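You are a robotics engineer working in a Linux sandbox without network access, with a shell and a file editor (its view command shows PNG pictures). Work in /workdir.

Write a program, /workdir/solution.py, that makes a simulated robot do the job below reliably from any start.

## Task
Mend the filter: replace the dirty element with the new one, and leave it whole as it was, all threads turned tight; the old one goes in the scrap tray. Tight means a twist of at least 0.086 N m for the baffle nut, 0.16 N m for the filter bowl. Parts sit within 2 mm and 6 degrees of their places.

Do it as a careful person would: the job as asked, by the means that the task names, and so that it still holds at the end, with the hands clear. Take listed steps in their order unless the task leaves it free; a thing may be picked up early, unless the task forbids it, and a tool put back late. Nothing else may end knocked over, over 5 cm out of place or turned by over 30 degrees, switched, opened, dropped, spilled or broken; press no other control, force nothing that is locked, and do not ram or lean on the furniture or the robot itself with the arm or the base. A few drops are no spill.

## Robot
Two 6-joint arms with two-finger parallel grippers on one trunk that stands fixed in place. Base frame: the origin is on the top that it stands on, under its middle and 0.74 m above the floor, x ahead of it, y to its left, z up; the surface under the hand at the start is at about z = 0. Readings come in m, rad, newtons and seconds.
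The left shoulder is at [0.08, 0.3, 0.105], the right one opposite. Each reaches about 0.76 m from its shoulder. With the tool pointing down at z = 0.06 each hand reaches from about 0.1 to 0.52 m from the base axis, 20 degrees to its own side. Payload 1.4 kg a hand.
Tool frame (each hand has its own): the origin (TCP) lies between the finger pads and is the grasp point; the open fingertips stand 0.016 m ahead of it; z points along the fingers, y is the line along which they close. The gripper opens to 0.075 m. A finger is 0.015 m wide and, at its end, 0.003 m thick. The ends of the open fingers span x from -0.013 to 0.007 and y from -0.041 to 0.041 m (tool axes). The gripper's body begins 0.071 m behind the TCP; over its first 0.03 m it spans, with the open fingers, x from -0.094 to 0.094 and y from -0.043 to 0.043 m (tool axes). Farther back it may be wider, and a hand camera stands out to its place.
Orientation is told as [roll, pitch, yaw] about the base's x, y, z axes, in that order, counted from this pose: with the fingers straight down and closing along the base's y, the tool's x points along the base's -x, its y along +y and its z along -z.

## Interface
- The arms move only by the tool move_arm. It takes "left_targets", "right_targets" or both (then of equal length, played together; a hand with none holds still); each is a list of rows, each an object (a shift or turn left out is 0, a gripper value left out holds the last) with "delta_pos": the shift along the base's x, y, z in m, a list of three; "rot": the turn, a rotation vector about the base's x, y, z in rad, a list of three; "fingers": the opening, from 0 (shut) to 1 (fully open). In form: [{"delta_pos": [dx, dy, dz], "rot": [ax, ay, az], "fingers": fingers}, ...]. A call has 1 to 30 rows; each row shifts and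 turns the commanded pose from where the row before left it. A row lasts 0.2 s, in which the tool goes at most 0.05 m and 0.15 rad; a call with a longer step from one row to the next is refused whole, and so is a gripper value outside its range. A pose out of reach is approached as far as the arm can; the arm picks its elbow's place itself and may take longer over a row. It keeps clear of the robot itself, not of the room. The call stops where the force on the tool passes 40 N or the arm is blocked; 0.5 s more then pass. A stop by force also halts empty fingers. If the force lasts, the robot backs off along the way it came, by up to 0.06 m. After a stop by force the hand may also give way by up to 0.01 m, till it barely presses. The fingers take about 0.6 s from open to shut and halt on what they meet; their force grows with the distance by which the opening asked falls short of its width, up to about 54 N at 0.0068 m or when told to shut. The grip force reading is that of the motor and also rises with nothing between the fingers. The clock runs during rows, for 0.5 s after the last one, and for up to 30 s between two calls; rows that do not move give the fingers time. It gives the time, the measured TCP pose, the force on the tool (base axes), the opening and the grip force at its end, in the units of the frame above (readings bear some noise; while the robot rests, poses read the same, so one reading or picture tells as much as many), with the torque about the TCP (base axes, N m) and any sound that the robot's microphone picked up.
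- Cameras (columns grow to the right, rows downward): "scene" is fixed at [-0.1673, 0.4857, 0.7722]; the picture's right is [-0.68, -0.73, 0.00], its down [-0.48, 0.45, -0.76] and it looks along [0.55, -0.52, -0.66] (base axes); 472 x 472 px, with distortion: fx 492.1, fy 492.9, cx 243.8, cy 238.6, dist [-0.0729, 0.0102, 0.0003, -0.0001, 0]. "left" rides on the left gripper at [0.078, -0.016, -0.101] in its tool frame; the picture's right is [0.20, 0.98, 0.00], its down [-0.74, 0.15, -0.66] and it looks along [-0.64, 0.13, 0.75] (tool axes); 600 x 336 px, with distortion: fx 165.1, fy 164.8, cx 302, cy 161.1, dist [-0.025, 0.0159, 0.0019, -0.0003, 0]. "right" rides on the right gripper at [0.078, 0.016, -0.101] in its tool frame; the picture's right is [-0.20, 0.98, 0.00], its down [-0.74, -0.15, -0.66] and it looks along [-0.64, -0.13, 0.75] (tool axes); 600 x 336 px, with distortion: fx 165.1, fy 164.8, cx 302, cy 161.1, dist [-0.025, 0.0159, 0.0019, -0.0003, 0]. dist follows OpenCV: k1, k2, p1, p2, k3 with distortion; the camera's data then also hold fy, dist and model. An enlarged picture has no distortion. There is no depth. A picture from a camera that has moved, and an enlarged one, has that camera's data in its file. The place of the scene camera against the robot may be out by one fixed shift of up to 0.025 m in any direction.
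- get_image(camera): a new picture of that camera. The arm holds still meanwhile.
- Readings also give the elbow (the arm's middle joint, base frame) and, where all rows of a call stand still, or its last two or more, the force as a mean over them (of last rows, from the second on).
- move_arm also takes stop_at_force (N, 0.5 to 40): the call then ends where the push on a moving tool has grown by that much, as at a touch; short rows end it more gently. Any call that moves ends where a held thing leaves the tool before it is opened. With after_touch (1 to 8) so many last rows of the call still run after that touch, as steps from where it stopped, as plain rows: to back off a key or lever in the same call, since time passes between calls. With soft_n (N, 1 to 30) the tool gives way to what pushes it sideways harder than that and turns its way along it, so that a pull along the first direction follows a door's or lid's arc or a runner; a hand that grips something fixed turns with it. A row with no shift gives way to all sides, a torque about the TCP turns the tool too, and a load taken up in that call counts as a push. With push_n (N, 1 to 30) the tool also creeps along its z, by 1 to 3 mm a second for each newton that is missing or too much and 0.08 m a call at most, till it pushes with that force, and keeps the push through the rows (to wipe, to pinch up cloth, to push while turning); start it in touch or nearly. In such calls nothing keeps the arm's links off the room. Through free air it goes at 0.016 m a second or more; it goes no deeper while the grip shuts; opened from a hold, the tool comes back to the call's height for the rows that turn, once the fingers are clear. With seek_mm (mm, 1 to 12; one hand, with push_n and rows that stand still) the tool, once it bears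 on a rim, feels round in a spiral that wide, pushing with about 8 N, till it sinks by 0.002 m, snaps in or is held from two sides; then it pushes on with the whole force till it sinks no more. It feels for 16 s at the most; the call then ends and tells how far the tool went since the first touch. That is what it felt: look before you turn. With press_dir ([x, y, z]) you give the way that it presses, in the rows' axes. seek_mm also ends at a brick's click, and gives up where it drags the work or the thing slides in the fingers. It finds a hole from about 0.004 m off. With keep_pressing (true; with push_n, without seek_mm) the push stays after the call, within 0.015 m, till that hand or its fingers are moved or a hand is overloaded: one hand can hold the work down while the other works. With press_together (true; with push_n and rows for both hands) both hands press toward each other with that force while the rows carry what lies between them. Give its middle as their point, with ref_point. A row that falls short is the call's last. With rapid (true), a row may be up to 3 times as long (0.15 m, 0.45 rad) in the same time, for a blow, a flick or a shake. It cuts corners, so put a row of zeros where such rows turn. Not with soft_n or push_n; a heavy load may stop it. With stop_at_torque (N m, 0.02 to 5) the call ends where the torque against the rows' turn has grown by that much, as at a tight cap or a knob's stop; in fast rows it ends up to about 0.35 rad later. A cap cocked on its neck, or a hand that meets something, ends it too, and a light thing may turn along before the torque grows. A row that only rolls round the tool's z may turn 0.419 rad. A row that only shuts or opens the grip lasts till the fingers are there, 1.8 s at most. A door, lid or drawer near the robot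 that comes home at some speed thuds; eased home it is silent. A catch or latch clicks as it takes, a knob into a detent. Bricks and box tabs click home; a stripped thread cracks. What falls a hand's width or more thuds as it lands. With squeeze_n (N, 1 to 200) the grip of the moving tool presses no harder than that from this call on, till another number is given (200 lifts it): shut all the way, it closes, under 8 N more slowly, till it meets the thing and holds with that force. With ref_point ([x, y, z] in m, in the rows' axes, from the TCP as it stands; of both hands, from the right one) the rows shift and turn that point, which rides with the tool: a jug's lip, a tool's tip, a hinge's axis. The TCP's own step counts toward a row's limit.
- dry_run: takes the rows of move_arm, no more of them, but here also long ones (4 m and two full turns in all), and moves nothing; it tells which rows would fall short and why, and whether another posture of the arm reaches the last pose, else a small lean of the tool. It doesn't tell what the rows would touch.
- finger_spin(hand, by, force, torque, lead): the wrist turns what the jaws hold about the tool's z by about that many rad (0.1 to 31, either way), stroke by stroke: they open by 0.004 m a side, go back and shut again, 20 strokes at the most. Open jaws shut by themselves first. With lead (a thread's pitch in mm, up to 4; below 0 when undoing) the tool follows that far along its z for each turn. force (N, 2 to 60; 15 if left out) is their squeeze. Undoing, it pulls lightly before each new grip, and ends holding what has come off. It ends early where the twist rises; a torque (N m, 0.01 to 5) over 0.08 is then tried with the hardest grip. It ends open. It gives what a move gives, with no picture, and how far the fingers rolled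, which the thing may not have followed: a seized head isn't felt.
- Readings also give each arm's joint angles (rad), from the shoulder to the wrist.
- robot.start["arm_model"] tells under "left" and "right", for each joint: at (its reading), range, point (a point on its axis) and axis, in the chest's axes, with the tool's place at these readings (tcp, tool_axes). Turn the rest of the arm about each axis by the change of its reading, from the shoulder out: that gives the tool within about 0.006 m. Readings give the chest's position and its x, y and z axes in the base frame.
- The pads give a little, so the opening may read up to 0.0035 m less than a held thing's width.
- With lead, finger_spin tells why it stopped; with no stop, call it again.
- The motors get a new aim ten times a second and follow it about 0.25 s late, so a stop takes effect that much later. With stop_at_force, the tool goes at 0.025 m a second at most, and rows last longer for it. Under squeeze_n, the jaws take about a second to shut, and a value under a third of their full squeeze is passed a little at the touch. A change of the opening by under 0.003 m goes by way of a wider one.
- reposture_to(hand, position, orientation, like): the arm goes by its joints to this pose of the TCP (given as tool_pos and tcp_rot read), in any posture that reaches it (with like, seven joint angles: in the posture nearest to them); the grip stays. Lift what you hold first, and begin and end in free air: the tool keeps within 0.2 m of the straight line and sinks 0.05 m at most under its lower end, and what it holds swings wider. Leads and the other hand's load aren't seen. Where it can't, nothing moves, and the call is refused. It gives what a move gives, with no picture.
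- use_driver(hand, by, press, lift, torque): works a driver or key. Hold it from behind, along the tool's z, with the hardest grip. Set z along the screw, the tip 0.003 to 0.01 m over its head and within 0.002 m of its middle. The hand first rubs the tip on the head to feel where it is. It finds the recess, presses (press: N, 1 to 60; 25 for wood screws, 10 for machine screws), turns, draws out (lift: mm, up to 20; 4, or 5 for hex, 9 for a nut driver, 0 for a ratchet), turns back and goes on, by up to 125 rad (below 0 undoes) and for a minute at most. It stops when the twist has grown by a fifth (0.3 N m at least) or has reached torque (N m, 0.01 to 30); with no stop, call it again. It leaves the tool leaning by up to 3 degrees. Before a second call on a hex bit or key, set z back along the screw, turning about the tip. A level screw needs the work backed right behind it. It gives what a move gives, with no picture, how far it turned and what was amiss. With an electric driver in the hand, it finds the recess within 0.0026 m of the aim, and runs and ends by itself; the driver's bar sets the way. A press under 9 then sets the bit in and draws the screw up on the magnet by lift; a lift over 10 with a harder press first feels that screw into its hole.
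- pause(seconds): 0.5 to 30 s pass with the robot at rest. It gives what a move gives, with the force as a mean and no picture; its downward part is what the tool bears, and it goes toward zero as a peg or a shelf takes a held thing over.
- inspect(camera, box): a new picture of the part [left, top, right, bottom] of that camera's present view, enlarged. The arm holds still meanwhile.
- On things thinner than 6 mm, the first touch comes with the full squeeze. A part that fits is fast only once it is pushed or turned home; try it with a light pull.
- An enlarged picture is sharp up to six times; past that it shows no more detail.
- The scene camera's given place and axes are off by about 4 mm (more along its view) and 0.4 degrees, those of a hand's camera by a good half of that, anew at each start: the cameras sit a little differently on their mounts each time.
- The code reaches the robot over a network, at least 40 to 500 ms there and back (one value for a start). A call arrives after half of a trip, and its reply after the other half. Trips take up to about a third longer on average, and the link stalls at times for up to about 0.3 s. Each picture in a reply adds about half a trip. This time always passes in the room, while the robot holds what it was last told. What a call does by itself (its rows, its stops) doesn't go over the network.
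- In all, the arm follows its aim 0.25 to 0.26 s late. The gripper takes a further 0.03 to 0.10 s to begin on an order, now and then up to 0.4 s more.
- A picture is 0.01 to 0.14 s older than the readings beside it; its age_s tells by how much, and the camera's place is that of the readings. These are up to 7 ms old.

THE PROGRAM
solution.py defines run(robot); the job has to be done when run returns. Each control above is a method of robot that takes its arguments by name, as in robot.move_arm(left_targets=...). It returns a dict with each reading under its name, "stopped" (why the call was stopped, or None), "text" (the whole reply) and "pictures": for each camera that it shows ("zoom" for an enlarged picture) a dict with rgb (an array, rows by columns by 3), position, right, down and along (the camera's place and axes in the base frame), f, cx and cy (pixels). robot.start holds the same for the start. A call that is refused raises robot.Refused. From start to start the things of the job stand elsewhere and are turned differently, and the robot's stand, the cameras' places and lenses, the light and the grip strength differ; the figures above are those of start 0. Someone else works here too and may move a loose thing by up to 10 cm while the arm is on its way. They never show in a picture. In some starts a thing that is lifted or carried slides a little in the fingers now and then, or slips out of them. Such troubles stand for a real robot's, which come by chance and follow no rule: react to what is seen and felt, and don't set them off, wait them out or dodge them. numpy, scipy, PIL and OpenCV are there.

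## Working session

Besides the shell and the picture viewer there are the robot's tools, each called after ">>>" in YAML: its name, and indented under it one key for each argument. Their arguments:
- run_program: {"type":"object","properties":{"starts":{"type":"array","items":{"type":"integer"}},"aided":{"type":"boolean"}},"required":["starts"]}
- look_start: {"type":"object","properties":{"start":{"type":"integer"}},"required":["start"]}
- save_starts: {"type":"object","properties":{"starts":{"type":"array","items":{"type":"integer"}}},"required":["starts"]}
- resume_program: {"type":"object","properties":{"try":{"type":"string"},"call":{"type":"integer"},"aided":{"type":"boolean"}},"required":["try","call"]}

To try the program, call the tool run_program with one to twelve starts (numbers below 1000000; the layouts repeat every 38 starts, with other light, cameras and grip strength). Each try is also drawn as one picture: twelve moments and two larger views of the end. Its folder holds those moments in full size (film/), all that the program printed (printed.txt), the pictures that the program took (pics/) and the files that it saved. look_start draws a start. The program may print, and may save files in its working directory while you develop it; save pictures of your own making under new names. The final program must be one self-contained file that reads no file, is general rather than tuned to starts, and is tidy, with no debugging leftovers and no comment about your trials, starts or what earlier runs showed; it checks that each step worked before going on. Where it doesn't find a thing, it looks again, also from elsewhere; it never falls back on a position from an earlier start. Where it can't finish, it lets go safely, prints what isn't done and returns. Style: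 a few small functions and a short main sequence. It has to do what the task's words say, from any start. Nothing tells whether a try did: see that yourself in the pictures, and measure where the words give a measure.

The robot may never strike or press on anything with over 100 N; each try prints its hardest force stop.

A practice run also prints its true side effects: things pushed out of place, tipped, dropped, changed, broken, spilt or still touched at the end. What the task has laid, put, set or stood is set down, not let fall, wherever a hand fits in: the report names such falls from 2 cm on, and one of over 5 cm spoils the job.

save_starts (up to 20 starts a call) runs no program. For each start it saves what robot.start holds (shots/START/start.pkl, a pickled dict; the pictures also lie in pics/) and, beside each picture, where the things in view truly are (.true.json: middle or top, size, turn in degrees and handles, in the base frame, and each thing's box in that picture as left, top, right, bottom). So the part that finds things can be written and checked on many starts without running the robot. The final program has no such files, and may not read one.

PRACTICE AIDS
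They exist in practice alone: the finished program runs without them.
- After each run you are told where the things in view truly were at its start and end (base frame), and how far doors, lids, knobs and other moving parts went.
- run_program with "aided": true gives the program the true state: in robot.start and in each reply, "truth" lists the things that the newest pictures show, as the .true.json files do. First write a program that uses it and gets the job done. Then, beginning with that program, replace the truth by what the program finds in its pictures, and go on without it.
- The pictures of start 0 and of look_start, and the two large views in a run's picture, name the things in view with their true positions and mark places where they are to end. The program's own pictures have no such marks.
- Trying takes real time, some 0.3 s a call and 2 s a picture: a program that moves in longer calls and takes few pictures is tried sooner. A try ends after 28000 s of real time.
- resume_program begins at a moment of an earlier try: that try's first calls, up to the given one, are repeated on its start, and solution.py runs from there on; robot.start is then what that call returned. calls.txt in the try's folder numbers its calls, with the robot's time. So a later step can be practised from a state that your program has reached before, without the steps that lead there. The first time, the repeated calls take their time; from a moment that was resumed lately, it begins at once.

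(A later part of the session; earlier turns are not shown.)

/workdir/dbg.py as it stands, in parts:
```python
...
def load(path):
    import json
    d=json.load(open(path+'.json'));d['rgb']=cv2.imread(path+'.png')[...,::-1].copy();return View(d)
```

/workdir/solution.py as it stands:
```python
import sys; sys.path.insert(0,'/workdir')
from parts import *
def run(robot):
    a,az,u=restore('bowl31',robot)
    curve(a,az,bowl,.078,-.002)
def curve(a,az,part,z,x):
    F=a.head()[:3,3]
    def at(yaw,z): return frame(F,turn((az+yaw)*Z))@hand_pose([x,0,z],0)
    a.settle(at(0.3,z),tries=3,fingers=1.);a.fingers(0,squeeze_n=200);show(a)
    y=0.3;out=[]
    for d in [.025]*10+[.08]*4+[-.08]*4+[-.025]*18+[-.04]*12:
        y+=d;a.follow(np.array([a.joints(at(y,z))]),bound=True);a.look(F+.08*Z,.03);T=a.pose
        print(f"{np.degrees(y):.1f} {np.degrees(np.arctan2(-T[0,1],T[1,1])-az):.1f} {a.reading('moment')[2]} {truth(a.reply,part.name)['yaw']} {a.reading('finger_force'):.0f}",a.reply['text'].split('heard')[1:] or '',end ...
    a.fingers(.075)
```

```bash
cd /workdir && cat lay.py; cat sheet.py; ls shots/0 shots/0/pics; cat shots/0/pics/000_scene.true.json | head -80; ls runs; ls runs/016_start31 | head -50; cat runs/016_start31/printed.txt | cut -c1-220 | head -150
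```

```text
import json,pickle
for i in range(38):
    T=json.load(open(f'shots/{i}/pics/000_scene.true.json'))['things']
    s=pickle.load(open(f'shots/{i}/start.pkl','rb'))
    d={t['name']:t for t in T if 'centre' in t}
    f=lambda n: (d[n]['centre'],d[n]['yaw']) if n in d else None
    print(i,'bowl',f('filter bowl'),'new',f('new element'),'tray',f('scrap tray'),'leaf',f('air filter leaflet'), 'cam',s['pictures']['scene']['position'])
    print('     ',[(n,d[n]['centre'][:2]) for n in d if n not in ('filter bowl','new element','scrap tray','air filter leaflet','baffle nut','bowl guard','dirty element')], d['bowl guard']['yaw'] if 'bowl guard' in d else None, d['baffle nut']['yaw'] if 'baffle nut' in d else None,d['filter bowl']['size'] if 'filter bowl' in d else None)
import sys
from PIL import Image, ImageDraw
def sheet(files,out,cols=3,scale=1.0):
    ims=[Image.open(f).convert('RGB') for f in files]
    ims=[i.resize((int(i.width*scale),int(i.height*scale)),Image.LANCZOS) for i in ims]
    w=max(i.width for i in ims);h=max(i.height for i in ims)
    rows=(len(ims)+cols-1)//cols
    W=Image.new('RGB',(w*cols,h*rows))
    for j,i in enumerate(ims):
        W.paste(i,(w*(j%cols),h*(j//cols)))
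        ImageDraw.Draw(W).text((w*(j%cols)+3,h*(j//cols)+3),files[j].split('/')[-1],fill=(255,255,0))
    W.save(out)
if __name__=='__main__':
    sheet(sys.argv[4:],sys.argv[1],int(sys.argv[2]),float(sys.argv[3]))
shots/0:
pics
start.pkl

shots/0/pics:
000_left.json
000_left.png
000_left.true.json
000_right.json
000_right.png
000_right.true.json
000_scene.json
000_scene.png
000_scene.true.json
{"time_s": 0.0, "things": [{"name": "new element", "centre": [0.228, 0.089, 0.014], "size": [0.024, 0.024, 0.028], "yaw": 23.0, "tilt": 0, "foot_top_z": [0.0, 0.028], "box": [251, 345, 264, 365]}, {"name": "baffle nut", "centre": [0.368, 0.075, 0.091], "size": [0.029, 0.029, 0.018], "yaw": -90.0, "tilt": 0, "foot_top_z": [0.082, 0.1], "box": [205, 276, 220, 287]}, {"name": "filter bowl", "centre": [0.368, 0.075, 0.086], "size": [0.044, 0.044, 0.084], "yaw": -90.0, "tilt": 0, "foot_top_z": [0.044, 0.128], "box": [201, 268, 225, 302]}, {"name": "bowl guard", "centre": [0.368, 0.075, 0.074], "size": [0.052, 0.052, 0.06], "yaw": -90.0, "tilt": 0, "foot_top_z": [0.044, 0.104], "box": [198, 269, 227, 310]}, {"name": "dirty element", "centre": [0.368, 0.075, 0.068], "size": [0.024, 0.024, 0.028], "yaw": -90.0, "tilt": 0, "foot_top_z": [0.054, 0.082], "box": [207, 291, 219, 300]}, {"name": "scrap tray", "top": [0.338, -0.125, 0.004], "size": [0.09, 0.07], "yaw": 97.0}, {"name": "green lens", "centre": [0.328, 0.445, 0.029], "size": [0.05, 0.05, 0.058], "yaw": 90.0, "tilt": 0, "foot_top_z": [0.0, 0.058], "box": [37, 416, 77, 460]}, {"name": "air filter leaflet", "centre": [0.555, 0.179, 0.133], "size": [0.42, 0.193, 0.265], "yaw": -83.0, "tilt": 0, "foot_top_z": [0.0, 0.265], "box": [-4, 136, 220, 380]}, {"name": "scrap tray", "centre": [0.338, -0.125, 0.015], "size": [0.1, 0.08, 0.03], "yaw":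 -83.0, "tilt": 0, "foot_top_z": [0.0, 0.03], "box": [265, 245, 319, 293]}, {"name": "buzzer", "centre": [0.418, 0.51, 0.014], "size": [0.05, 0.05, 0.028], "yaw": 90.0, "tilt": 0, "foot_top_z": [0.0, 0.028], "box": [-3, 411, 17, 446]}, {"name": "red lens", "centre": [0.298, 0.53, 0.029], "size": [0.05, 0.05, 0.058], "yaw": 90.0, "tilt": 0, "foot_top_z": [0.0, 0.058], "box": [-1, 463, 37, 485]}, {"name": "signal tower leaflet", "centre": [0.637, 0.635, 0.133], "size": [0.42, 0.193, 0.265], "yaw": -90.0, "tilt": 0, "foot_top_z": [0.0, 0.265], "box": [-4, 322, 17, 371]}]}002_start1
004_start2
005_start2
006_start22
006_start26
006_start30
006_start4
006_start7
006_start8
007_start0
007_start10
007_start15
007_start2
008_start8
009_start31
010_start31
011_start31
012_start31
013_start31
014_start31
015_start7
016_start31
017_start31
018_start31
calls.txt
film
film.png
o01_nut.png
o02_stands.png
o03_find.png
o04_held.png
o05_stands.png
o06_find.png
o07_held.png
o08_align.png
o09_align.png
o10_find.png
o11_held.png
o12_align.png
o13_align.png
o14_align.png
o15_align.png
o16_align.png
o17_align.png
o18_align.png
o19_align.png
o20_find.png
o21_held.png
o22_align.png
o23_align.png
o24_align.png
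o25_align.png
o26_align.png
o27_align.png
o28_align.png
o29_find.png
o30_held.png
o31_align.png
o32_align.png
o33_align.png
pics
printed.txt
solution.py
nut [(0.8, [-5.2, -0.1, 0.5], [-0.1, -0.0])]
put t 376.4 p [-80.4 -42.4  23.5] z [-0.4  0.1] yaw -68.9 F [-0.8, -0.8, 9.3] M [-0.03, -0.02, -0.03] gap 0.0188 17.6 
foot [ 0.23869371 -0.31088743  0.00051288]
stands [(0.99, [-0.6, -1.7, -0.2], [-0.1, -0.0])]
('baffle nut', [0.234, -0.313, 0.009], -176.0, 0)
find [(0.81, [-0.7, 1.0, 0.1], [-0.0, -0.0])]
gripped t 395.8 p [-2.5  0.6 76.3] z [ 0.2 -0. ] yaw 5.6 F [1.0, 0.1, 0.8] M [-0.03, 0.03, -0.03] gap 0.0234 10.5 
held [(0.71, [0.5, -0.4, -0.5], [0.0, -0.6])]
old up t 398.8 p [ -1.1  -0.4 125.9] z [0.7 0.1] yaw 5.4 F [-0.5, 1.6, -3.4] M [-0.03, -0.09, -0.09] gap 0.0234 10.5 
put t 405.2 p [ -38.2 -115.4   26. ] z [-0.4  0.1] yaw -23.2 F [2.2, -0.7, 6.5] M [-0.07, -0.02, 0.01] gap 0.0234 10.7 
foot [ 0.28489497 -0.38972696  0.00323444]
stands [(0.89, [-1.3, 0.5, 0.3], [-0.4, -0.3])]
('dirty element', [0.282, -0.39, 0.018], -119.0, 0)
find [(0.77, [-1.7, -0.6, 0.4], [0.1, -0.0])]
gripped t 424.1 p [-77.9  40.1  37.8] z [13.7  9.3] yaw 33.8 F [0.7, 0.2, 1.8] M [-0.03, -0.07, 0.02] gap 0.0232 8.3 
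held [(0.58, [1.4, 0.8, -0.8], [-0.4, 0.8])]
   moved [-0.5  -0.68 97.64] F [0.8, 0.9, 1.2]
   moved [-0.3  0.8 95.4] F [3.2, 1.6, 1.9]
align [(0.74, [-0.9, 0.4, 0.2], [0.0, 0.1]), (0.64, [-0.9, -0.5, 1.3], [0.4, -0.5])]
   err [-0.78  0.48 96.61] tilt [-0.6 -0.2] ('new element', [0.317, -0.274, 0.11], -36.0, 1)
   moved [-0.37 -0.1  95.49] F [-2.6, 0.7, -2.6]
   moved [-0.36 -0.21 81.33] F [-0.6, -0.2, 0.5]
align [(0.74, [-0.0, -0.1, 0.2], [-0.1, 0.1]), (0.6, [0.8, 0.3, -1.3], [-0.5, 1.0])]
   err [ 0.46 -0.24 79.82] tilt [ 1.5 -0.1] ('new element', [0.317, -0.275, 0.095], -35.0, 1)
PROBE new element 0 [ 0.46 -0.24 79.82]
   moved [ 1.63  0.56 52.75] F [4.2, -1.2, 3.5]
seated t 436.4 p [-3.1  0.4 90.9] z [17.7  1.5] yaw 5.4 F [4.2, -1.2, 3.5] M [0.02, 0.12, 0.04] gap 0.0232 8.6 
find [(0.99, [0.3, 1.1, -0.7], [-0.1, -0.0])]
gripped t 454.4 p [-83.5 -36.1  22.5] z [0.6 0.2] yaw -68.9 F [-0.3, 0.1, 0.9] M [-0.02, 0.02, 0.0] gap 0.0192 13.2 
held [(0.74, [-0.1, 0.2, 0.9], [-0.1, 0.1])]
   moved [ 1.26 -0.33 96.33] F [-4.1, -0.8, -1.3]
   moved [-0.71 -0.45 94.32] F [1.6, 0.0, 1.9]
align [(0.7, [1.9, -0.7, 0.3], [-0.1, 0.3]), (0.76, [0.2, -0.1, -0.4], [0.0, -0.3])]
   err [-2.93  3.26 93.64] tilt [-0.  -0.2] ('baffle nut', [0.316, -0.272, 0.104], 7.0, 1)
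   moved [-1.23  0.42 96.54] F [-3.1, -0.3, -2.4]
   moved [ 1.35  0.15 97.36] F [-1.1, 0.0, -1.2]
   moved [ 0.67  0.31 88.65] F [2.1, 1.4, 9.4]
align [(0.71, [-0.0, -0.5, -0.2], [-0.1, 0.2]), (0.84, [0.0, 0.1, 0.0], [-0.0, -0.4])]
   err [ 0.48  3.67 88.87] tilt [-0.  -0.5] ('baffle nut', [0.319, -0.271, 0.099], 8.0, 1)
PROBE baffle nut 3 [ 0.48  3.67 88.87]
   moved [-0.91 -0.09 95.5 ] F [0.0, 0.5, -0.1]
align [(0.67, [0.2, -0.1, 0.3], [-0.0, 0.1]), (0.78, [-0.0, -0.0, 0.2], [-0.0, -0.6])]
   err [-1.05  1.94 95.54] tilt [ 0.5 -0.7] ('baffle nut', [0.318, -0.273, 0.105], 8.0, 2)
   moved [ 1.58  0.76 96.01] F [3.7, -1.1, 1.2]
   moved [-0.    0.64 96.35] F [1.3, -0.8, 1.2]
   moved [-0.92 -1.96 88.63] F [1.5, 3.0, 7.7]
align [(0.75, [-0.1, 0.0, -0.3], [0.1, 0.2]), (0.78, [-0.1, -0.1, -0.7], [-0.1, -0.5])]
   err [-0.79  0.   88.2 ] tilt [ 0.2 -0. ] ('baffle nut', [0.318, -0.275, 0.099], 5.0, 0)
PROBE baffle nut 2 [-0.79  0.   88.2 ]
   moved [-1.78 -1.78 91.66] F [-2.9, -0.1, -4.2]
align [(0.74, [-0.3, -0.7, -0.5], [0.0, 0.1]), (0.86, [0.1, -0.1, -0.1], [-0.1, -0.3])]
   err [-1.62 -0.08 91.98] tilt [ 0.5 -0.2] ('baffle nut', [0.318, -0.275, 0.101], 6.0, 0)
   moved [ 0.79  0.77 98.92] F [-0.7, -1.4, -1.1]
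   moved [ 1.87  0.32 97.29] F [1.8, -0.2, 2.1]
   moved [-0.63 -0.95 88.67] F [1.4, 1.2, 8.9]
align [(0.79, [0.2, 0.1, 0.3], [0.0, 0.0]), (0.78, [0.2, -0.0, -0.1], [-0.1, -0.0])]
   err [-0.9   0.16 88.34] tilt [ 0.1 -0.1] ('baffle nut', [0.318, -0.275, 0.099], 7.0, 0)
PROBE baffle nut 1 [-0.9   0.16 88.34]
   moved [-2.   -0.63 89.14] F [-4.5, 0.0, -7.3]
align [(0.75, [-0.9, -0.8, -0.4], [-0.0, 0.2]), (0.84, [0.0, -0.0, -0.2], [-0.1, 0.4])]
   err [-1.37  0.06 89.35] tilt [0.  0.1] ('baffle nut', [0.318, -0.275, 0.099], 7.0, 0)
   moved [ -0.02  -0.22 101.5 ] F [-4.3, -0.4, -2.1]
   moved [ 0.05  1.12 88.7 ] F [-0.1, 0.5, 5.2]
align [(0.79, [1.3, 0.9, 0.9], [0.0, -0.1]), (0.84, [-0.1, -0.0, 0.3], [-0.1, 0.0])]
   err [-0.88  0.29 88.26] tilt [ 0.4 -0.2] ('baffle nut', [0.318, -0.275, 0.099], 7.0, 0)
PROBE baffle nut 0 [-0.88  0.29 88.26]
started t 499.2 p [  0.8   0.9 111. ] z [1.8 1.5] yaw -103.6 F [0.8, -0.8, 4.0] M [-0.01, 0.04, 0.07] gap 0.0192 14.0 
pull t 500.5 p [  0.1   0.2 111.8] z [0.9 1.7] yaw -103.6 F [-2.9, 2.5, -10.5] M [0.02, 0.0, 0.05] gap 0.0192 12.9 
('baffle nut', [0.318, -0.275, 0.098], 150.0, 0)
in t 513.2 p [  0.7   0.6 112.1] z [0.7 0.2] yaw -103.5 F [2.7, 0.2, 1.1] M [-0.05, -0.1, 0.07] gap 0.0196 5.5 
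('baffle nut', [0.318, -0.275, 0.097], -66.0, 0)
in t 525.4 p [  1.    1.1 110.3] z [-0.5  0.4] yaw -103.7 F [4.5, 0.1, 2.0] M [-0.07, 0.02, 0.11] gap 0.0196 6.3 
('baffle nut', [0.318, -0.275, 0.096], 77.0, 0)
in t 537.6 p [  1.5   0.7 109.9] z [-0.1  0.6] yaw -103.2 F [4.8, 0.2, 1.6] M [-0.05, -0.02, 0.08] gap 0.0196 6.6 
('baffle nut', [0.318, -0.275, 0.096], -140.0, 0)
in t 550.0 p [  0.7   1.2 108.8] z [-0.3  0.2] yaw -103.3 F [2.9, -0.8, -0.2] M [-0.06, -0.15, 0.07] gap 0.0192 6.0 
('baffle nut', [0.318, -0.275, 0.095], 2.0, 0)
in t 562.3 p [  1.2   2.2 107.9] z [-0.4  0.5] yaw -103.1 F [2.5, -0.2, 2.0] M [-0.01, 0.0, 0.06] gap 0.0196 7.0 
('baffle nut', [0.318, -0.275, 0.094], 146.0, 0)
in t 574.0 p [  0.4   1.5 107.5] z [-0.2  0.5] yaw -103.2 F [3.7, 0.3, 1.5] M [-0.04, -0.11, 0.08] gap 0.0194 8.8 
('baffle nut', [0.318, -0.275, 0.093], -72.0, 0)
in t 586.3 p [  1.    0.4 106.2] z [-0.1  0.6] yaw -103.4 F [4.8, 1.5, 0.6] M [-0.08, -0.09, 0.03] gap 0.0196 5.7 
('baffle nut', [0.318, -0.275, 0.093], 70.0, 0)
in t 598.8 p [  1.   -0.5 106.7] z [-0.2  0.2] yaw -103.2 F [6.1, 0.2, 3.1] M [-0.06, -0.03, 0.07] gap 0.0194 5.7 
('baffle nut', [0.318, -0.275, 0.092], -146.0, 0)
in t 611.2 p [  0.6  -1.2 105.4] z [-0.1  0. ] yaw -103.3 F [3.6, 0.7, 1.0] M [-0.05, 0.04, 0.04] gap 0.0196 3.2 
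('baffle nut', [0.318, -0.275, 0.091], 29.0, 0)
in t 622.8 p [  0.3  -0.9 103.9] z [ 0.  -0.1] yaw -103.0 F [1.4, -1.4, 0.6] M [-0.05, -0.05, 0.1] gap 0.0196 6.1 
('baffle nut', [0.318, -0.275, 0.091], 25.0, 0)
squeeze 0 t 632.4 p [  1.5   1.2 104.5] z [0.2 0.1] yaw 88.5 F [-0.6, 0.6, -0.1] M [0.0, 0.05, 0.06] gap 0.0384 0.1 
('baffle nut', [0.318, -0.275, 0.091], 25.0, 0)
squeeze 4 t 638.8 p [ -2.3  -1.9 104.6] z [-0.8 -0.4] yaw 63.4 F [-5.1, -0.3, -0.4] M [-0.05, -0.15, 0.14] gap 0.0196 4.4 
('baffle nut', [0.318, -0.275, 0.091], 25.0, 0)
squeeze 6 t 644.6 p [ -1.8   0.2 105.8] z [-0.4 -0.1] yaw 36.9 F [-0.2, 1.1, 0.4] M [-0.06, 0.06, 0.05] gap 0.0196 4.5 
('baffle nut', [0.318, -0.275, 0.091], 25.0, 0)
squeeze 8 t 651.6 p [ -1.3   0.5 106.2] z [ 0.3 -0.3] yaw 12.2 F [-4.1, 0.1, 0.0] M [0.07, 0.04, 0.12] gap 0.0196 9.8 
('baffle nut', [0.318, -0.275, 0.091], 25.0, 0)
squeeze 12 t 657.6 p [  0.8   0.5 106.1] z [ 0.7 -0.5] yaw -14.2 F [5.2, 0.0, 3.6] M [0.1, -0.05, 0.21] gap 0.0192 12.6 
('baffle nut', [0.318, -0.275, 0.091], 25.0, 0)
squeeze 16 t 664.4 p [  1.5  -0.4 105. ] z [0.6 0. ] yaw -39.5 F [5.6, -0.4, 2.0] M [0.04, -0.01, 0.23] gap 0.0192 16.1 
('baffle nut', [0.318, -0.275, 0.091], 24.0, 0)
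squeeze 20 t 670.0 p [  0.4   0.3 105.9] z [0.3 0.1] yaw -64.6 F [3.9, 1.8, 3.3] M [0.0, -0.02, 0.24] gap 0.0192 18.9 
('baffle nut', [0.318, -0.275, 0.091], 22.0, 0)
find [(0.62, [-0.5, 3.0, 1.5], [0.7, -0.2])]
gripped t 686.7 p [-71.1 153.4  34.5] z [0.1 0.1] yaw 34.2 F [-0.6, -1.4, 0.4] M [0.0, 0.04, 0.0] gap 0.0434 18.3 
held [(0.75, [-0.9, -0.8, 0.4], [0.9, -0.2])]
   moved [  1.81  -3.68 107.59] F [-5.0, 0.1, -2.4]
align [(0.83, [-0.2, 2.3, -0.2], [0.4, -0.1]), (0.78, [-0.7, -0.8, -2.9], [-1.0, 0.3])]
   err [  4.89   2.09 106.5 ] tilt [-1.2  0. ] ('filter bowl', [0.323, -0.272, 0.148], -58.0, 1)
   moved [ -2.71  -0.46 106.11] F [4.3, 2.6, 1.9]
   moved [ 1.6  -0.8  59.57] F [0.8, -0.7, 0.3]
align [(0.67, [-0.6, 0.0, -0.2], [0.0, 0.0]), (0.64, [0.1, -0.1, -0.1], [-0.0, -0.0])]
   err [ 2.21  2.23 59.71] tilt [0.  0.1] ('filter bowl', [0.321, -0.271, 0.102], -58.0, 1)
   moved [-0.68 -1.1  56.98] F [3.6, -0.3, -0.5]
   moved [ 0.17  0.89 58.43] F [2.4, -0.6, -0.3]
   moved [ 0.26  0.95 53.13] F [0.8, 1.8, 10.4]
align [(0.66, [-0.3, 0.4, 0.1], [0.1, -0.0]), (0.61, [-0.1, -0.1, 0.2], [-0.0, -0.1])]
   err [ 0.54  3.55 53.35] tilt [-0.5 -0.1] ('filter bowl', [0.319, -0.27, 0.096], -58.0, 1)
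PROBE filter bowl 3 [ 0.54  3.55 53.35]
   moved [-2.63  0.27 58.88] F [0.1, -0.7, -2.9]
align [(0.66, [0.1, -0.5, -0.5], [0.1, -0.0]), (0.6, [0.0, 0.0, -0.1], [-0.0, 0.0])]
   err [-2.77  2.77 59.06] tilt [0.1 0. ] ('filter bowl', [0.316, -0.271, 0.1], -58.0, 2)
   moved [ 1.34  0.43 56.71] F [-5.1, -0.5, -2.0]
   moved [ 1.31  0.15 58.92] F [-0.8, -0.2, -1.1]
   moved [ 0.61 -0.31 53.59] F [1.2, 2.1, 11.1]
align [(0.83, [1.0, 1.4, -0.9], [0.1, -0.0]), (0.61, [-0.1, -0.1, 0.2], [-0.0, 0.0])]
   err [-0.09  0.51 53.92] tilt [-0.5  0.5] ('filter bowl', [0.319, -0.271, 0.095], -58.0, 1)
PROBE filter bowl 2 [-0.09  0.51 53.92]
   moved [-0.58 -3.53 55.49] F [-4.0, -0.5, -2.9]
align [(0.37, [-3.0, -0.2, -0.5], [-0.0, 0.2]), (0.62, [0.6, -0.1, 0.0], [-0.2, -1.7])]
   err [-0.37 -1.99 55.49] tilt [-0.2 -0.9] ('filter bowl', [0.32, -0.274, 0.096], -58.0, 0)
   moved [ 1.18  1.17 60.72] F [-3.0, -2.5, -2.8]
   moved [ 0.36  0.85 56.89] F [1.4, -1.1, 1.2]
   moved [-1.56 -2.87 48.15] F [1.3, 1.2, 7.5]
align [(0.71, [-0.8, -0.3, -0.8], [0.0, 0.1]), (0.59, [0.5, -0.1, -0.2], [0.0, -1.3])]
   err [-0.71 -1.07 48.51] tilt [-0.1 -0.6] ('filter bowl', [0.318, -0.275, 0.089], -58.0, 0)
PROBE filter bowl 1 [-0.71 -1.07 48.51]
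started t 724.9 p [ 0.8 -0.5 83.1] z [2.  0.4] yaw -103.4 F [5.8, -2.3, 5.6] M [-0.05, 0.51, 0.12] gap 0.0434 18.5 
pull t 726.1 p [-0.2 -0.3 83.3] z [ 1.7 -0.1] yaw -103.7 F [-2.4, -0.1, -9.6] M [0.18, 0.04, 0.02] gap 0.0434 18.6 
('filter bowl', [0.318, -0.275, 0.088], 84.0, 0)
in t 738.0 p [ 1.2 -1.8 78.5] z [-0.  -0.2] yaw -103.4 F [5.3, -0.1, 2.6] M [-0.06, 0.04, 0.1] gap 0.0436 3.8 
('filter bowl', [0.318, -0.275, 0.087], -131.0, 0)
in t 749.8 p [ 1.3 -1.4 77.1] z [-1.3 -0.6] yaw -103.1 F [0.1, 0.9, -0.5] M [-0.1, -0.23, 0.13] gap 0.0436 5.4 
('filter bowl', [0.318, -0.275, 0.087], 17.0, 0)
in t 761.3 p [ 1.   0.2 75.8] z [ 0.2 -0.5] yaw -102.2 F [-1.2, -1.1, 0.4] M [-0.04, -0.06, 0.28] gap 0.0438 5.2 
('filter bowl', [0.318, -0.275, 0.086], -58.0, 0)
in t 773.3 p [ 1.6  0.3 76.6] z [-0.4 -0.1] yaw -102.3 F [6.7, 0.8, 0.9] M [0.02, -0.01, 0.2] gap 0.044 5.3 
('filter bowl', [0.318, -0.275, 0.086], -58.0, 0)
squeeze 0 t 783.4 p [ 3.6 -0.5 77.6] z [0.3 0.1] yaw 88.5 F [-2.4, -0.4, 0.5] M [0.03, 0.0, 0.07] gap 0.0636 0.0 
('filter bowl', [0.318, -0.275, 0.086], -58.0, 0)
```

View /workdir/start0/pics/000_scene.png

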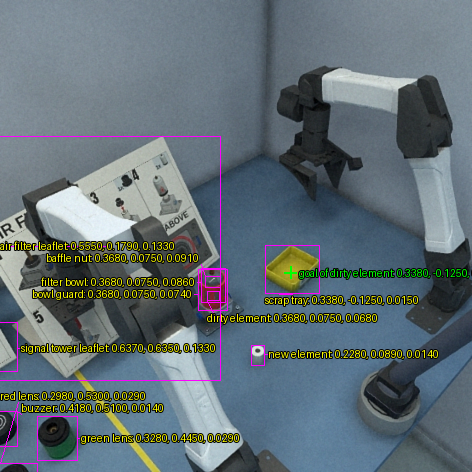

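```bash
cd /workdir && python3 - <<'E'
import json,pickle,numpy as np,glob
for i in range(38):
    d={}
    for c in ('scene','left','right'):
        for t in json.load(open(f'shots/{i}/pics/000_{c}.true.json'))['things']:
            if 'centre' in t: d[t['name']]=t
    f=lambda n: (*d[n]['centre'][:2],d[n]['yaw']) if n in d else None
    print(i,'F',f('filter bowl'),'new',f('new element'),'tray',f('scrap tray'),'leaf',f('air filter leaflet'))
E
ls runs/017_start31 runs/018_start31 runs/015_start7; cat runs/015_start7/printed.txt | cut -c1-200 | head -30; cat runs/015_start7/solution.py
```

```text
0 F (0.368, 0.075, -90.0) new (0.228, 0.089, 23.0) tray (0.338, -0.125, -83.0) leaf (0.555, 0.179, -83.0)
1 F (0.368, 0.075, -90.0) new (0.33, 0.156, -176.0) tray (0.245, -0.067, -87.0) leaf (0.574, 0.07, -82.0)
2 F (0.318, -0.075, -90.0) new (0.346, 0.052, 159.0) tray (0.17, -0.024, -142.0) leaf (0.548, -0.043, -83.0)
3 F (0.368, -0.325, -90.0) new (0.253, -0.21, 12.0) tray (0.293, -0.433, -63.0) leaf (0.571, -0.319, -108.0)
4 F (0.368, -0.125, -90.0) new (0.308, 0.078, -46.0) tray (0.24, -0.116, 26.0) leaf (0.601, -0.178, -97.0)
5 F (0.368, -0.225, -90.0) new (0.279, -0.135, 27.0) tray (0.215, -0.22, 87.0) leaf (0.567, -0.323, -72.0)
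6 F (0.368, 0.075, -90.0) new (0.099, 0.078, -36.0) tray (0.381, -0.04, -112.0) leaf (0.596, 0.124, -95.0)
7 F (0.368, 0.075, -90.0) new (0.226, 0.036, 44.0) tray (0.315, -0.114, -90.0) leaf (0.532, 0.081, -93.0)
8 F (0.368, 0.075, -90.0) new (0.205, 0.013, -111.0) tray (0.306, -0.118, -86.0) leaf (0.583, 0.081, -94.0)
9 F (0.268, -0.275, -90.0) new (0.241, -0.107, -166.0) tray (0.197, -0.442, -52.0) leaf (0.476, -0.242, -78.0)
10 F (0.318, 0.025, -90.0) new (0.152, 0.038, 11.0) tray (0.267, -0.088, -89.0) leaf (0.555, -0.083, -94.0)
11 F (0.268, -0.375, -90.0) new (0.209, -0.253, -58.0) tray (0.186, -0.456, 118.0) leaf (0.446, -0.37, -80.0)
12 F (0.268, -0.375, -90.0) new (0.138, -0.249, 176.0) tray (0.119, -0.486, -39.0) leaf (0.458, -0.431, -93.0)
13 F (0.318, 0.025, -90.0) new (0.152, 0.061, 144.0) tray (0.223, -0.107, -51.0) leaf (0.564, -0.062, -91.0)
14 F (0.268, 0.075, -90.0) new (0.193, 0.085, -23.0) tray (0.196, -0.049, 172.0) leaf (0.511, 0.159, -88.0)
15 F (0.268, -0.325, -90.0) new (0.274, -0.237, 94.0) tray (0.237, -0.492, 140.0) leaf (0.467, -0.213, -95.0)
16 F (0.318, -0.325, -90.0) new (0.269, -0.206, 83.0) tray (0.328, -0.431, -99.0) leaf (0.526, -0.389, -80.0)
17 F (0.268, 0.075, -90.0) new (0.374, 0.102, 51.0) tray (0.26, -0.061, 176.0) leaf (0.517, 0.052, -88.0)
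18 F (0.268, 0.075, -90.0) new (0.176, 0.067, -140.0) tray (0.176, -0.055, -112.0) leaf (0.448, -0.002, -85.0)
19 F (0.368, 0.075, -90.0) new (0.367, 0.162, 31.0) tray (0.25, -0.09, -62.0) leaf (0.525, 0.129, -94.0)
20 F (0.218, -0.325, -90.0) new (0.213, -0.182, -111.0) tray (0.171, -0.496, -101.0) leaf (0.431, -0.242, -79.0)
21 F (0.268, -0.275, -90.0) new (0.308, -0.168, -39.0) tray (0.351, -0.457, -95.0) leaf (0.471, -0.167, -94.0)
22 F (0.368, 0.075, -90.0) new (0.149, 0.055, 67.0) tray (0.301, -0.101, -119.0) leaf (0.56, 0.029, -106.0)
23 F (0.268, -0.325, -90.0) new (0.276, -0.464, -5.0) tray (0.162, -0.455, -86.0) leaf (0.483, -0.277, -92.0)
24 F (0.268, 0.075, -90.0) new (0.177, 0.071, 115.0) tray (0.279, -0.088, -53.0) leaf (0.481, 0.147, -97.0)
25 F (0.318, 0.025, -90.0) new (0.293, -0.061, 64.0) tray (0.206, 0.059, 56.0) leaf (0.511, -0.071, -84.0)
26 F (0.318, -0.075, -90.0) new (0.335, 0.067, -123.0) tray (0.181, -0.079, -28.0) leaf (0.526, -0.048, -74.0)
27 F (0.368, 0.075, -90.0) new (0.234, 0.037, 14.0) tray (0.267, -0.071, -125.0) leaf (0.569, 0.012, -106.0)
28 F (0.318, 0.025, -90.0) new (0.237, 0.139, 119.0) tray (0.253, -0.1, -102.0) leaf (0.524, 0.07, -79.0)
29 F (0.218, -0.325, -90.0) new (0.126, -0.127, 143.0) tray (0.303, -0.34, 79.0) leaf (0.47, -0.303, -88.0)
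30 F (0.318, -0.075, -90.0) new (0.32, 0.054, -66.0) tray (0.195, -0.073, -167.0) leaf (0.526, -0.174, -87.0)
31 F (0.318, -0.275, -90.0) new (0.244, -0.233, -7.0) tray (0.282, -0.392, -124.0) leaf (0.502, -0.246, -78.0)
32 F (0.368, -0.325, -90.0) new (0.353, -0.418, 111.0) tray (0.321, -0.177, -177.0) leaf (0.528, -0.273, -96.0)
33 F (0.318, -0.375, -90.0) new (0.296, -0.251, -172.0) tray (0.204, -0.51, -69.0) leaf (0.527, -0.481, -106.0)
34 F (0.268, -0.375, -90.0) new (0.249, -0.204, 166.0) tray (0.137, -0.474, -90.0) leaf (0.451, -0.341, -90.0)
35 F (0.318, 0.025, -90.0) new (0.26, 0.121, -85.0) tray (0.229, -0.078, -111.0) leaf (0.524, -0.015, -89.0)
36 F (0.268, -0.275, -90.0) new (0.31, -0.176, 154.0) tray (0.192, -0.44, -53.0) leaf (0.492, -0.221, -95.0)
37 F (0.368, 0.075, -90.0) new (0.377, -0.071, -173.0) tray (0.285, -0.094, -111.0) leaf (0.553, 0.139, -79.0)
runs/015_start7:
calls.txt
film
film.png
hand0.pkl
hand1.pkl
hand2.pkl
hand3.pkl
log.pkl
pics
printed.txt
solution.py

runs/017_start31:
calls.txt
film
film.png
pics
printed.txt
solution.py

runs/018_start31:
calls.txt
film
film.png
pics
printed.txt
solution.py
mount 0.848873635996943 [-1.85676065 -0.16289942 -0.84220131]
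0 0.69 [ 13.8 -10.2   6.5] [-0.1 -3.5 -2.1]
1 0.69 [ 0.2  2.4 -0.3] [-0.1 -0.  -0. ]
2 0.63 [0.8 1.1 1.4] [ 0.1 -0.1  0. ]
3 0.62 [0.2 2.1 0. ] [ 0.3 -0.2  0.4]
4 0.64 [-1.  -0.1 -0.4] [-0. -0. -0.]
[ 1.  1. -1.  1.  1.  1.] [-0.00000028  0.00449549 -0.02668414  0.02219004 -0.00000006 -0.00000032]
dir0 dq [ 1.  -0.   2.8 -7.3  3.4 -3.1] pos [ 1.  -0.4 -0.8] vis [-0.2  0.6 -0.2  2.1  2.1  2. ] 0.66
dir1 dq [-1.5 -5.4  9.4 -3.9 -0.8  3.8] pos [-0.6  0.8 -0.4] vis [-0.2  0.5 -0.4  2.3  2.4  1.1] 0.69
dir2 dq [  0.5   4.1 -10.4   6.9   1.9  -2.3] pos [ 0.4 -0.1  1. ] vis [-0.2  0.6 -0.3  1.8  3.   0.8] 0.66
dir3 dq [ 2.5  1.3  1.2 -0.8  3.3  2.6] pos [-0.2 -0.3 -0.9] vis [-0.4  0.5 -0.3 -0.2  2.7  1.1] 0.69
dir4 dq [-1.1 -1.4  7.1 -4.2 -4.8  1.4] pos [-0.5 -0.2 -1. ] vis [ 0.8  2.3 -0.1  2.1  1.5  5.5] 0.65
dir5 dq [ -3.1 -10.5  -4.9   3.4  -2.6  -5.1] pos [-0.   0.9  5.1] vis [-0.2  0.7  0.3  1.1 -0.4  1. ] 0.7
dir6 dq [ 0.9 15.5 -8.1  0.8  4.7 -4.7] pos [ 1.8 -0.6 -3.7] vis [-0.2  0.4 -0.4  0.6  1.2  1.5] 0.68
dir7 dq [-1.2 -3.8  6.5 -0.1 -4.6  4.3] pos [-1.2  0.3 -0. ] vis [-0.2  0.4 -0.3  0.8  0.2  2.2] 0.68
dir8 dq [-0.2 -3.4  1.5 -3.6  3.5  0.7] pos [0.7 0.3 0.6] vis [-0.2  0.  -0.1 -1.1  3.7 -0.1] 0.68
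dir9 dq [ 3.3  7.4 -8.4  8.2 -0.   5.8] pos [-0.5 -1.1 -0.5] vis [-0.3  0.6 -0.5  1.1  1.6  0.1] 0.67
dir10 dq [ 2.2 -1.3  2.1 -1.5  6.   0.2] pos [-0.1  0.2 -0.3] vis [-0.1  0.7 -0.4  0.7  3.1  0.8] 0.67
dir11 dq [-7.4 -4.9  9.4 -8.  -8.9 -8.8] pos [ 0.5  1.2 -0.2] vis [-0.3  0.3 -0.5  1.6  1.9  1.9] 0.68
dir12 dq [ 2.7 -2.   0.7  3.8  4.4  0.9] pos [-1.2  0.4  0.3] vis [-0.1  0.4 -0.2  2.   1.9  1.5] 0.69
dir13 dq [-0.4  0.  -6.5  1.6 -1.5 -0.2] pos [ 0.7 -0.5  1.7] vis [-0.2  0.5 -0.3  2.2  2.1  1.6] 0.68
down dq [-0.3  4.3  0.   0.6  0.5 -0.1] pos [ 0.1  0.1 -1.6] vis [-0.3  0.6 -0.5  1.3  1.5  1. ] 0.64
down dq [-0.6 -2.5  4.2 -5.7 -0.5 -0.7] pos [ 0.4 -0.1 -0.1] vis [-0.1  0.5 -0.2  2.2  2.5  1. ] 0.67
down dq [ 0.2  2.2 -6.4  6.2  0.2  0.3] pos [-0.1  0.   0.8] vis [-0.1  0.7 -0.3  1.4  2.1  0.7] 0.68
import sys; sys.path.insert(0,'/workdir')
from dbg import *
def run(robot):
    a,az,u=begin(robot);robot=a.robot
    F=a.head()[:3,3];log=[]
    rng=np.random.default_rng(0)
    T0=hand_pose(F+.152*Z,az+1.6,0);a.swing(a.joints(T0));a.calibrate(a.look(F+.05*Z,.07),whole_edges,span=30)
    q0=a.joints(T0);up=np.sign(a.joints(shifted(T0,.005*Z))-q0);up[[0,4,5]]=1;print(up,a.joints(shifted(T0,.005*Z))-q0)
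    def shot(tag,q):
        v=a.look(F+.05*Z,.065);f=Fit(v,whole_edges,a.head(),[.002]*3+[.01]*3)
        true=a.head()@inv(f.T)@a.pose
        log.append(dict(tag=tag,q=a.q,want=q,drag=a.drag,true=true,pose=a.pose,reply={k:v for k,v in a.reply.items() if k.startswith(a.side)}))
        print(tag,'dq',((a.q-q)*1000).round(1),'pos',(step(a.true_pose(q),a.pose)[:3]*1000).round(1),'vis',(step(a.pose,true)*1000).round(1),round(f.score,2))
    for k,sign in enumerate([[1]*6,[1]*6,[1]*6,[1]*6,[-1,1,1,1,1,1],[1,-1,1,1,1,1],[1,1,-1,1,1,1],[1,1,1,-1,1,1],[1,1,1,1,-1,1],[1,1,1,1,1,-1],[1]*6,[1]*6,[1]*6,[1]*6]):
        q=a.joints(shifted(T0,rng.normal(0,.001,3)*(k>10)))
        d=up*sign*.022
        a.follow(np.array([q+d,q+d,q+d*.6,q+d*.25,q]));shot(f'dir{k}',q)
    for k in range(3):
        q=a.joints(shifted(a.pose,-.003*Z));a.follow(np.array([q]));shot('down',q)
    pickle.dump((log,state(a)),open('log.pkl','wb'))
    P=np.array([.27,.36,.17])
    a.straight(shifted(a.pose,.02*Z));a.swing(a.joints(hand_pose(P,0)))
    sc=View(robot.start['pictures']['scene'])
    for i,(yaw,gap) in enumerate([(-.45,.075),(-.45,.02),(1.12,.02),(1.12,.075)]):
        a.swing(a.joints(hand_pose(P,yaw)),fingers=gap/.075)
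        c=sc.pixel(P+.06*Z);h=.15/np.linalg.norm(P-sc.T[:3,3])*sc.f[0]
        v=View(robot.inspect(camera='scene',box=[int(x) for x in np.clip(np.r_[c-h,c+h],0,471)])['pictures']['zoom']);pickle.dump((v,a.pose,gap),open(f'hand{i}.pkl','wb'))
```

```bash
cd /workdir && cat runs/017_start31/solution.py | head -40; cut -c1-260 runs/017_start31/printed.txt | head -24; cut -c1-260 runs/018_start31/printed.txt | head -14; grep -h -i -o "stopp.*" runs/*/printed.txt runs/*/calls.txt | cut -c1-200 | sort | uniq -c | sort -rn | head; python3 - <<'E'
import pickle
for i in range(38):
    s=pickle.load(open(f'shots/{i}/start.pkl','rb'))
    print(i,s['left_tool_pos'],s['right_tool_pos'],end=' | ' if i%2==0 else '\n')
E
```

```text
import sys; sys.path.insert(0,'/workdir')
from parts import *
def run(robot):
    a,az,u=restore('bowloff31',robot)
    curve(a,az,nut,.1045,0)
def curve(a,az,part,z,x):
    F=a.head()[:3,3]
    def at(yaw,z): return frame(F,turn((az+yaw)*Z))@hand_pose([x,0,z],0)
    a.settle(at(0.3,z),tries=3,fingers=1.);a.fingers(0,squeeze_n=200);show(a)
    y=0.3;out=[]
    for d in [.025]*12+[.08]*4+[-.08]*4+[-.025]*24+[-.05]*12:
        y+=d;a.follow(np.array([a.joints(at(y,z))]),bound=True);a.look(F+.08*Z,.03);T=a.pose
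        print(f"{np.degrees(y):.1f} {np.degrees(np.arctan2(-T[0,1],T[1,1])-az):.1f} {a.reading('moment')[2]} {truth(a.reply,part.name)['yaw']} {a.reading('finger_force'):.0f}",a.reply['text'].split('heard')[1:] or '',end=' | ')
    a.fingers(.075)
 t 142.4 p [ -0.3   0.7 103.2] z [-0.3  0.1] yaw 23.0 F [2.3, 1.2, 3.4] M [0.05, 0.11, -0.08] gap 0.0186 50.8 
18.6 17.9 -0.11 -90.0 51  | 20.1 19.1 -0.11 -88.0 52  | 21.5 20.8 -0.13 -87.0 51  | 22.9 22.2 -0.09 -85.0 51  | 24.4 24.1 -0.05 -83.0 51  | 25.8 25.2 -0.02 -82.0 51  | 27.2 26.5 -0.08 -81.0 51  | 28.6 27.9 -0.1 -80.0 51  | 30.1 29.1 -0.09 -78.0 50  | 31.5 30.7
 t 55.3 p [-2.   0.  77.8] z [-0.2  0.2] yaw 23.0 F [-0.1, 0.5, 1.4] M [0.06, -0.02, -0.04] gap 0.0428 50.9 
18.6 17.5 -0.2 -90.0 51  | 20.1 18.0 -0.3 -90.0 51  | 21.5 19.0 -0.39 -89.0 51  | 22.9 20.3 -0.37 -87.0 50  | 24.4 21.7 -0.36 -86.0 51  | 25.8 23.3 -0.33 -85.0 51  | 27.2 24.9 -0.33 -83.0 51  | 28.6 26.3 -0.33 -82.0 50  | 30.1 28.3 -0.33 -80.0 50  | 31.5 29.3 
      7 stopped in row 3 (right hand): the force on the tool changed by as muc
      6 stopped in row 2 (right hand): the force on the tool changed by as muc
      1 stopped', 'text', '2.04 times; it has an f, cx and cy of its own', 'truth', 'pictures']
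      1 stopped"]:
      1 stopped in row 9 (right hand): the force on the tool changed by as much as was asked; the commanded pose now lies on the row's line, as far along as the tool got
      1 stopped in row 8 (right hand): the force on the tool changed by as muc
      1 stopped in row 3 (right hand): the force on the tool changed by as much as was asked; the commanded pose now lies on the row's line, as far along as the tool got
      1 stopped in row 1 (right hand): the held thing left the tool; the comma
0 [0.3974, 0.2951, 0.1128] [0.3973, -0.2952, 0.1191] | 1 [0.3971, 0.2956, 0.1131] [0.3961, -0.2958, 0.1199]
2 [0.3965, 0.2959, 0.1259] [0.3971, -0.2955, 0.1267] | 3 [0.3983, 0.2946, 0.1172] [0.3979, -0.2958, 0.1263]
4 [0.3966, 0.295, 0.1139] [0.3955, -0.2957, 0.1204] | 5 [0.3963, 0.2953, 0.1126] [0.3976, -0.2958, 0.1189]
6 [0.3937, 0.2952, 0.1129] [0.3969, -0.2957, 0.1196] | 7 [0.3977, 0.2954, 0.113] [0.3984, -0.2959, 0.1191]
8 [0.3975, 0.2955, 0.1141] [0.395, -0.2953, 0.1209] | 9 [0.396, 0.2961, 0.1194] [0.3056, -0.2961, 0.1249]
10 [0.3958, 0.2954, 0.1132] [0.3969, -0.2955, 0.1192] | 11 [0.3981, 0.2953, 0.1163] [0.307, -0.2958, 0.1254]
12 [0.3978, 0.2949, 0.1096] [0.305, -0.2959, 0.1246] | 13 [0.3957, 0.2955, 0.1098] [0.3989, -0.2955, 0.1193]
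14 [0.3967, 0.2945, 0.1171] [0.3942, -0.2961, 0.1237] | 15 [0.3957, 0.2953, 0.1186] [0.3047, -0.2965, 0.125]
16 [0.3969, 0.2957, 0.1136] [0.3968, -0.295, 0.1191] | 17 [0.3922, 0.2953, 0.1141] [0.3967, -0.2953, 0.1191]
18 [0.3956, 0.295, 0.113] [0.396, -0.2949, 0.1195] | 19 [0.3974, 0.2947, 0.1122] [0.3964, -0.296, 0.119]
20 [0.3961, 0.2958, 0.1286] [0.3075, -0.2955, 0.123] | 21 [0.3987, 0.2953, 0.1189] [0.3046, -0.2951, 0.1249]
22 [0.3958, 0.2957, 0.1172] [0.3945, -0.2958, 0.1238] | 23 [0.3967, 0.2957, 0.1168] [0.3858, -0.222, 0.1234]
24 [0.3967, 0.2955, 0.1245] [0.3965, -0.2955, 0.1193] | 25 [0.3966, 0.2952, 0.1134] [0.3987, -0.2948, 0.1193]
26 [0.3954, 0.2955, 0.113] [0.3969, -0.2952, 0.1192] | 27 [0.3969, 0.2962, 0.1126] [0.3972, -0.2953, 0.119]
28 [0.3052, 0.2951, 0.1258] [0.3979, -0.2955, 0.1304] | 29 [0.3966, 0.2948, 0.1318] [0.3058, -0.2957, 0.1244]
30 [0.3932, 0.2952, 0.1155] [0.3962, -0.2953, 0.12] | 31 [0.3977, 0.2949, 0.1131] [0.3874, -0.2215, 0.1199]
32 [0.3978, 0.2946, 0.118] [0.3963, -0.2947, 0.1247] | 33 [0.397, 0.2951, 0.1096] [0.1875, -0.6283, 0.118]
34 [0.3974, 0.2951, 0.1187] [0.305, -0.2956, 0.1253] | 35 [0.392, 0.296, 0.1145] [0.3964, -0.2952, 0.1193]
36 [0.3961, 0.2949, 0.113] [0.387, -0.2208, 0.1198] | 37 [0.3982, 0.2954, 0.1063] [0.3975, -0.2959, 0.1265]
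```

```bash
cd /workdir && python3 sheet.py /tmp/s.png 3 0.4 runs/016_start31/o03_find.png runs/016_start31/o05_stands.png runs/016_start31/o06_find.png runs/016_start31/o20_find.png runs/016_start31/o29_find.png runs/016_start31/o31_align.png; cat runs/013_start31/solution.py | head -40; cut -c1-200 runs/013_start31/printed.txt | head -30
```

```text
import sys; sys.path.insert(0,'/workdir')
from dbg import *
def keep(name,v):
    pickle.dump(v,open(name+'.pkl','wb'))
def run(robot):
    a,az,u=restore('bowloff31',robot);t=np.cross(Z,u);a.robot.n=144;a.take(robot.start)
    F=a.head()[:3,3]
    def at(yaw,z,x=0): return frame(F,turn((az+yaw)*Z))@hand_pose([x,0,z],0)
    def bare(eye):
        e=head_edges(eye);return e[~behind_cylinder(e[:,:3],eye,0.017,0.044,0.1)]
    v=a.look(F+.05*Z,.06);f=a.calibrate(v,bare,span=30);F=a.head()[:3,3]
    z=0.112
    a.settle(at(-1.95,z),pace=.005);show(a,'at');a.look(F+.08*Z,.035)
    for i in range(8):
        a.fingers(0,squeeze_n=20);show(a,'grip')
        z0=a.pose[2,3]
        a.follow(arc(a,F,at(-1.95,z0),3.9,0.001,per=.4),rapid=True);show(a,'turned')
        a.straight(shifted(a.pose,0.007*Z),pace=0.004);show(a,'pull');keep(f'pull{i}',a.look(F+.085*Z,.035));print(tr(a.reply,'baffle nut'))
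        if a.pose[2,3]-z0>0.005: break
        z+=.0009
        a.straight(at(1.95,z),fingers=0.05/.075)
        a.follow(arc(a,F,at(1.95,z),-3.9,per=.4),rapid=True);show(a,'back')
    a.straight(shifted(a.pose,0.02*Z),pace=0.01);keep('nutup',a.look(F+.095*Z,.045));show(a,'up');print(tr(a.reply,'baffle nut'))
    a.follow(arc(a,F,a.pose,-1.9));keep('nutup2',a.look(F+.095*Z,.045));show(a,'up');print(tr(a.reply,'baffle nut'))
    checkpoint('nutoff31',a,az,u)
at t 341.4 p [  0.2  -0.8 112.6] z [0.3 0. ] yaw -106.1 F [4.2, 0.7, 2.8] M [-0.07, 0.03, -0.05] gap 0.035 0.1 
grip t 343.9 p [  1.1  -0.  112.7] z [ 0.5 -0.1] yaw -106.1 F [-0.1, 0.2, 0.2] M [-0.05, 0.02, -0.04] gap 0.0192 16.9 
turned t 347.0 p [ -0.4   1.2 113. ] z [0.4 0.2] yaw 117.3 F [6.2, 0.8, 1.9] M [0.06, 0.09, -0.06] gap 0.0192 17.2 
pull t 348.3 p [ -1.1   0.3 113.9] z [0.1 0. ] yaw 117.4 F [-3.0, -1.9, -9.6] M [0.01, -0.14, -0.06] gap 0.0192 16.9 
('baffle nut', [0.318, -0.275, 0.098], 145.0, 0)
back t 353.4 p [ -3.2  -2.1 113. ] z [ 0.2 -0.5] yaw -106.9 F [-0.5, 0.1, 1.2] M [0.01, -0.05, 0.08] gap 0.0502 0.0 
grip t 356.3 p [ -0.5  -3.2 112.8] z [ 0.9 -0.8] yaw -107.4 F [2.0, -0.7, -0.2] M [-0.04, 0.02, 0.01] gap 0.019 17.7 
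turned t 359.6 p [ -2.1   3.8 114.5] z [1.  0.1] yaw 118.5 F [4.2, 1.6, 1.9] M [0.06, 0.07, -0.07] gap 0.019 17.4 
pull t 360.8 p [ -1.9   3.7 123.8] z [1.  0.2] yaw 118.7 F [-1.3, -0.2, -1.5] M [0.03, -0.09, -0.01] gap 0.019 17.5 
('baffle nut', [0.318, -0.275, 0.11], 11.0, 2)
up t 363.1 p [ -2.6   3.3 141.7] z [0.8 0.1] yaw 118.7 F [-1.1, 0.4, -2.1] M [-0.01, -0.06, -0.07] gap 0.019 17.2 
('baffle nut', [0.317, -0.275, 0.127], 11.0, 2)
up t 367.6 p [  5.3  -0.2 142.3] z [-0.1 -1.1] yaw 9.4 F [-1.0, 0.4, -0.6] M [-0.01, -0.01, 0.06] gap 0.019 17.4 
('baffle nut', [0.319, -0.276, 0.128], -98.0, 1)
CHECKPOINT nutoff31 164
```

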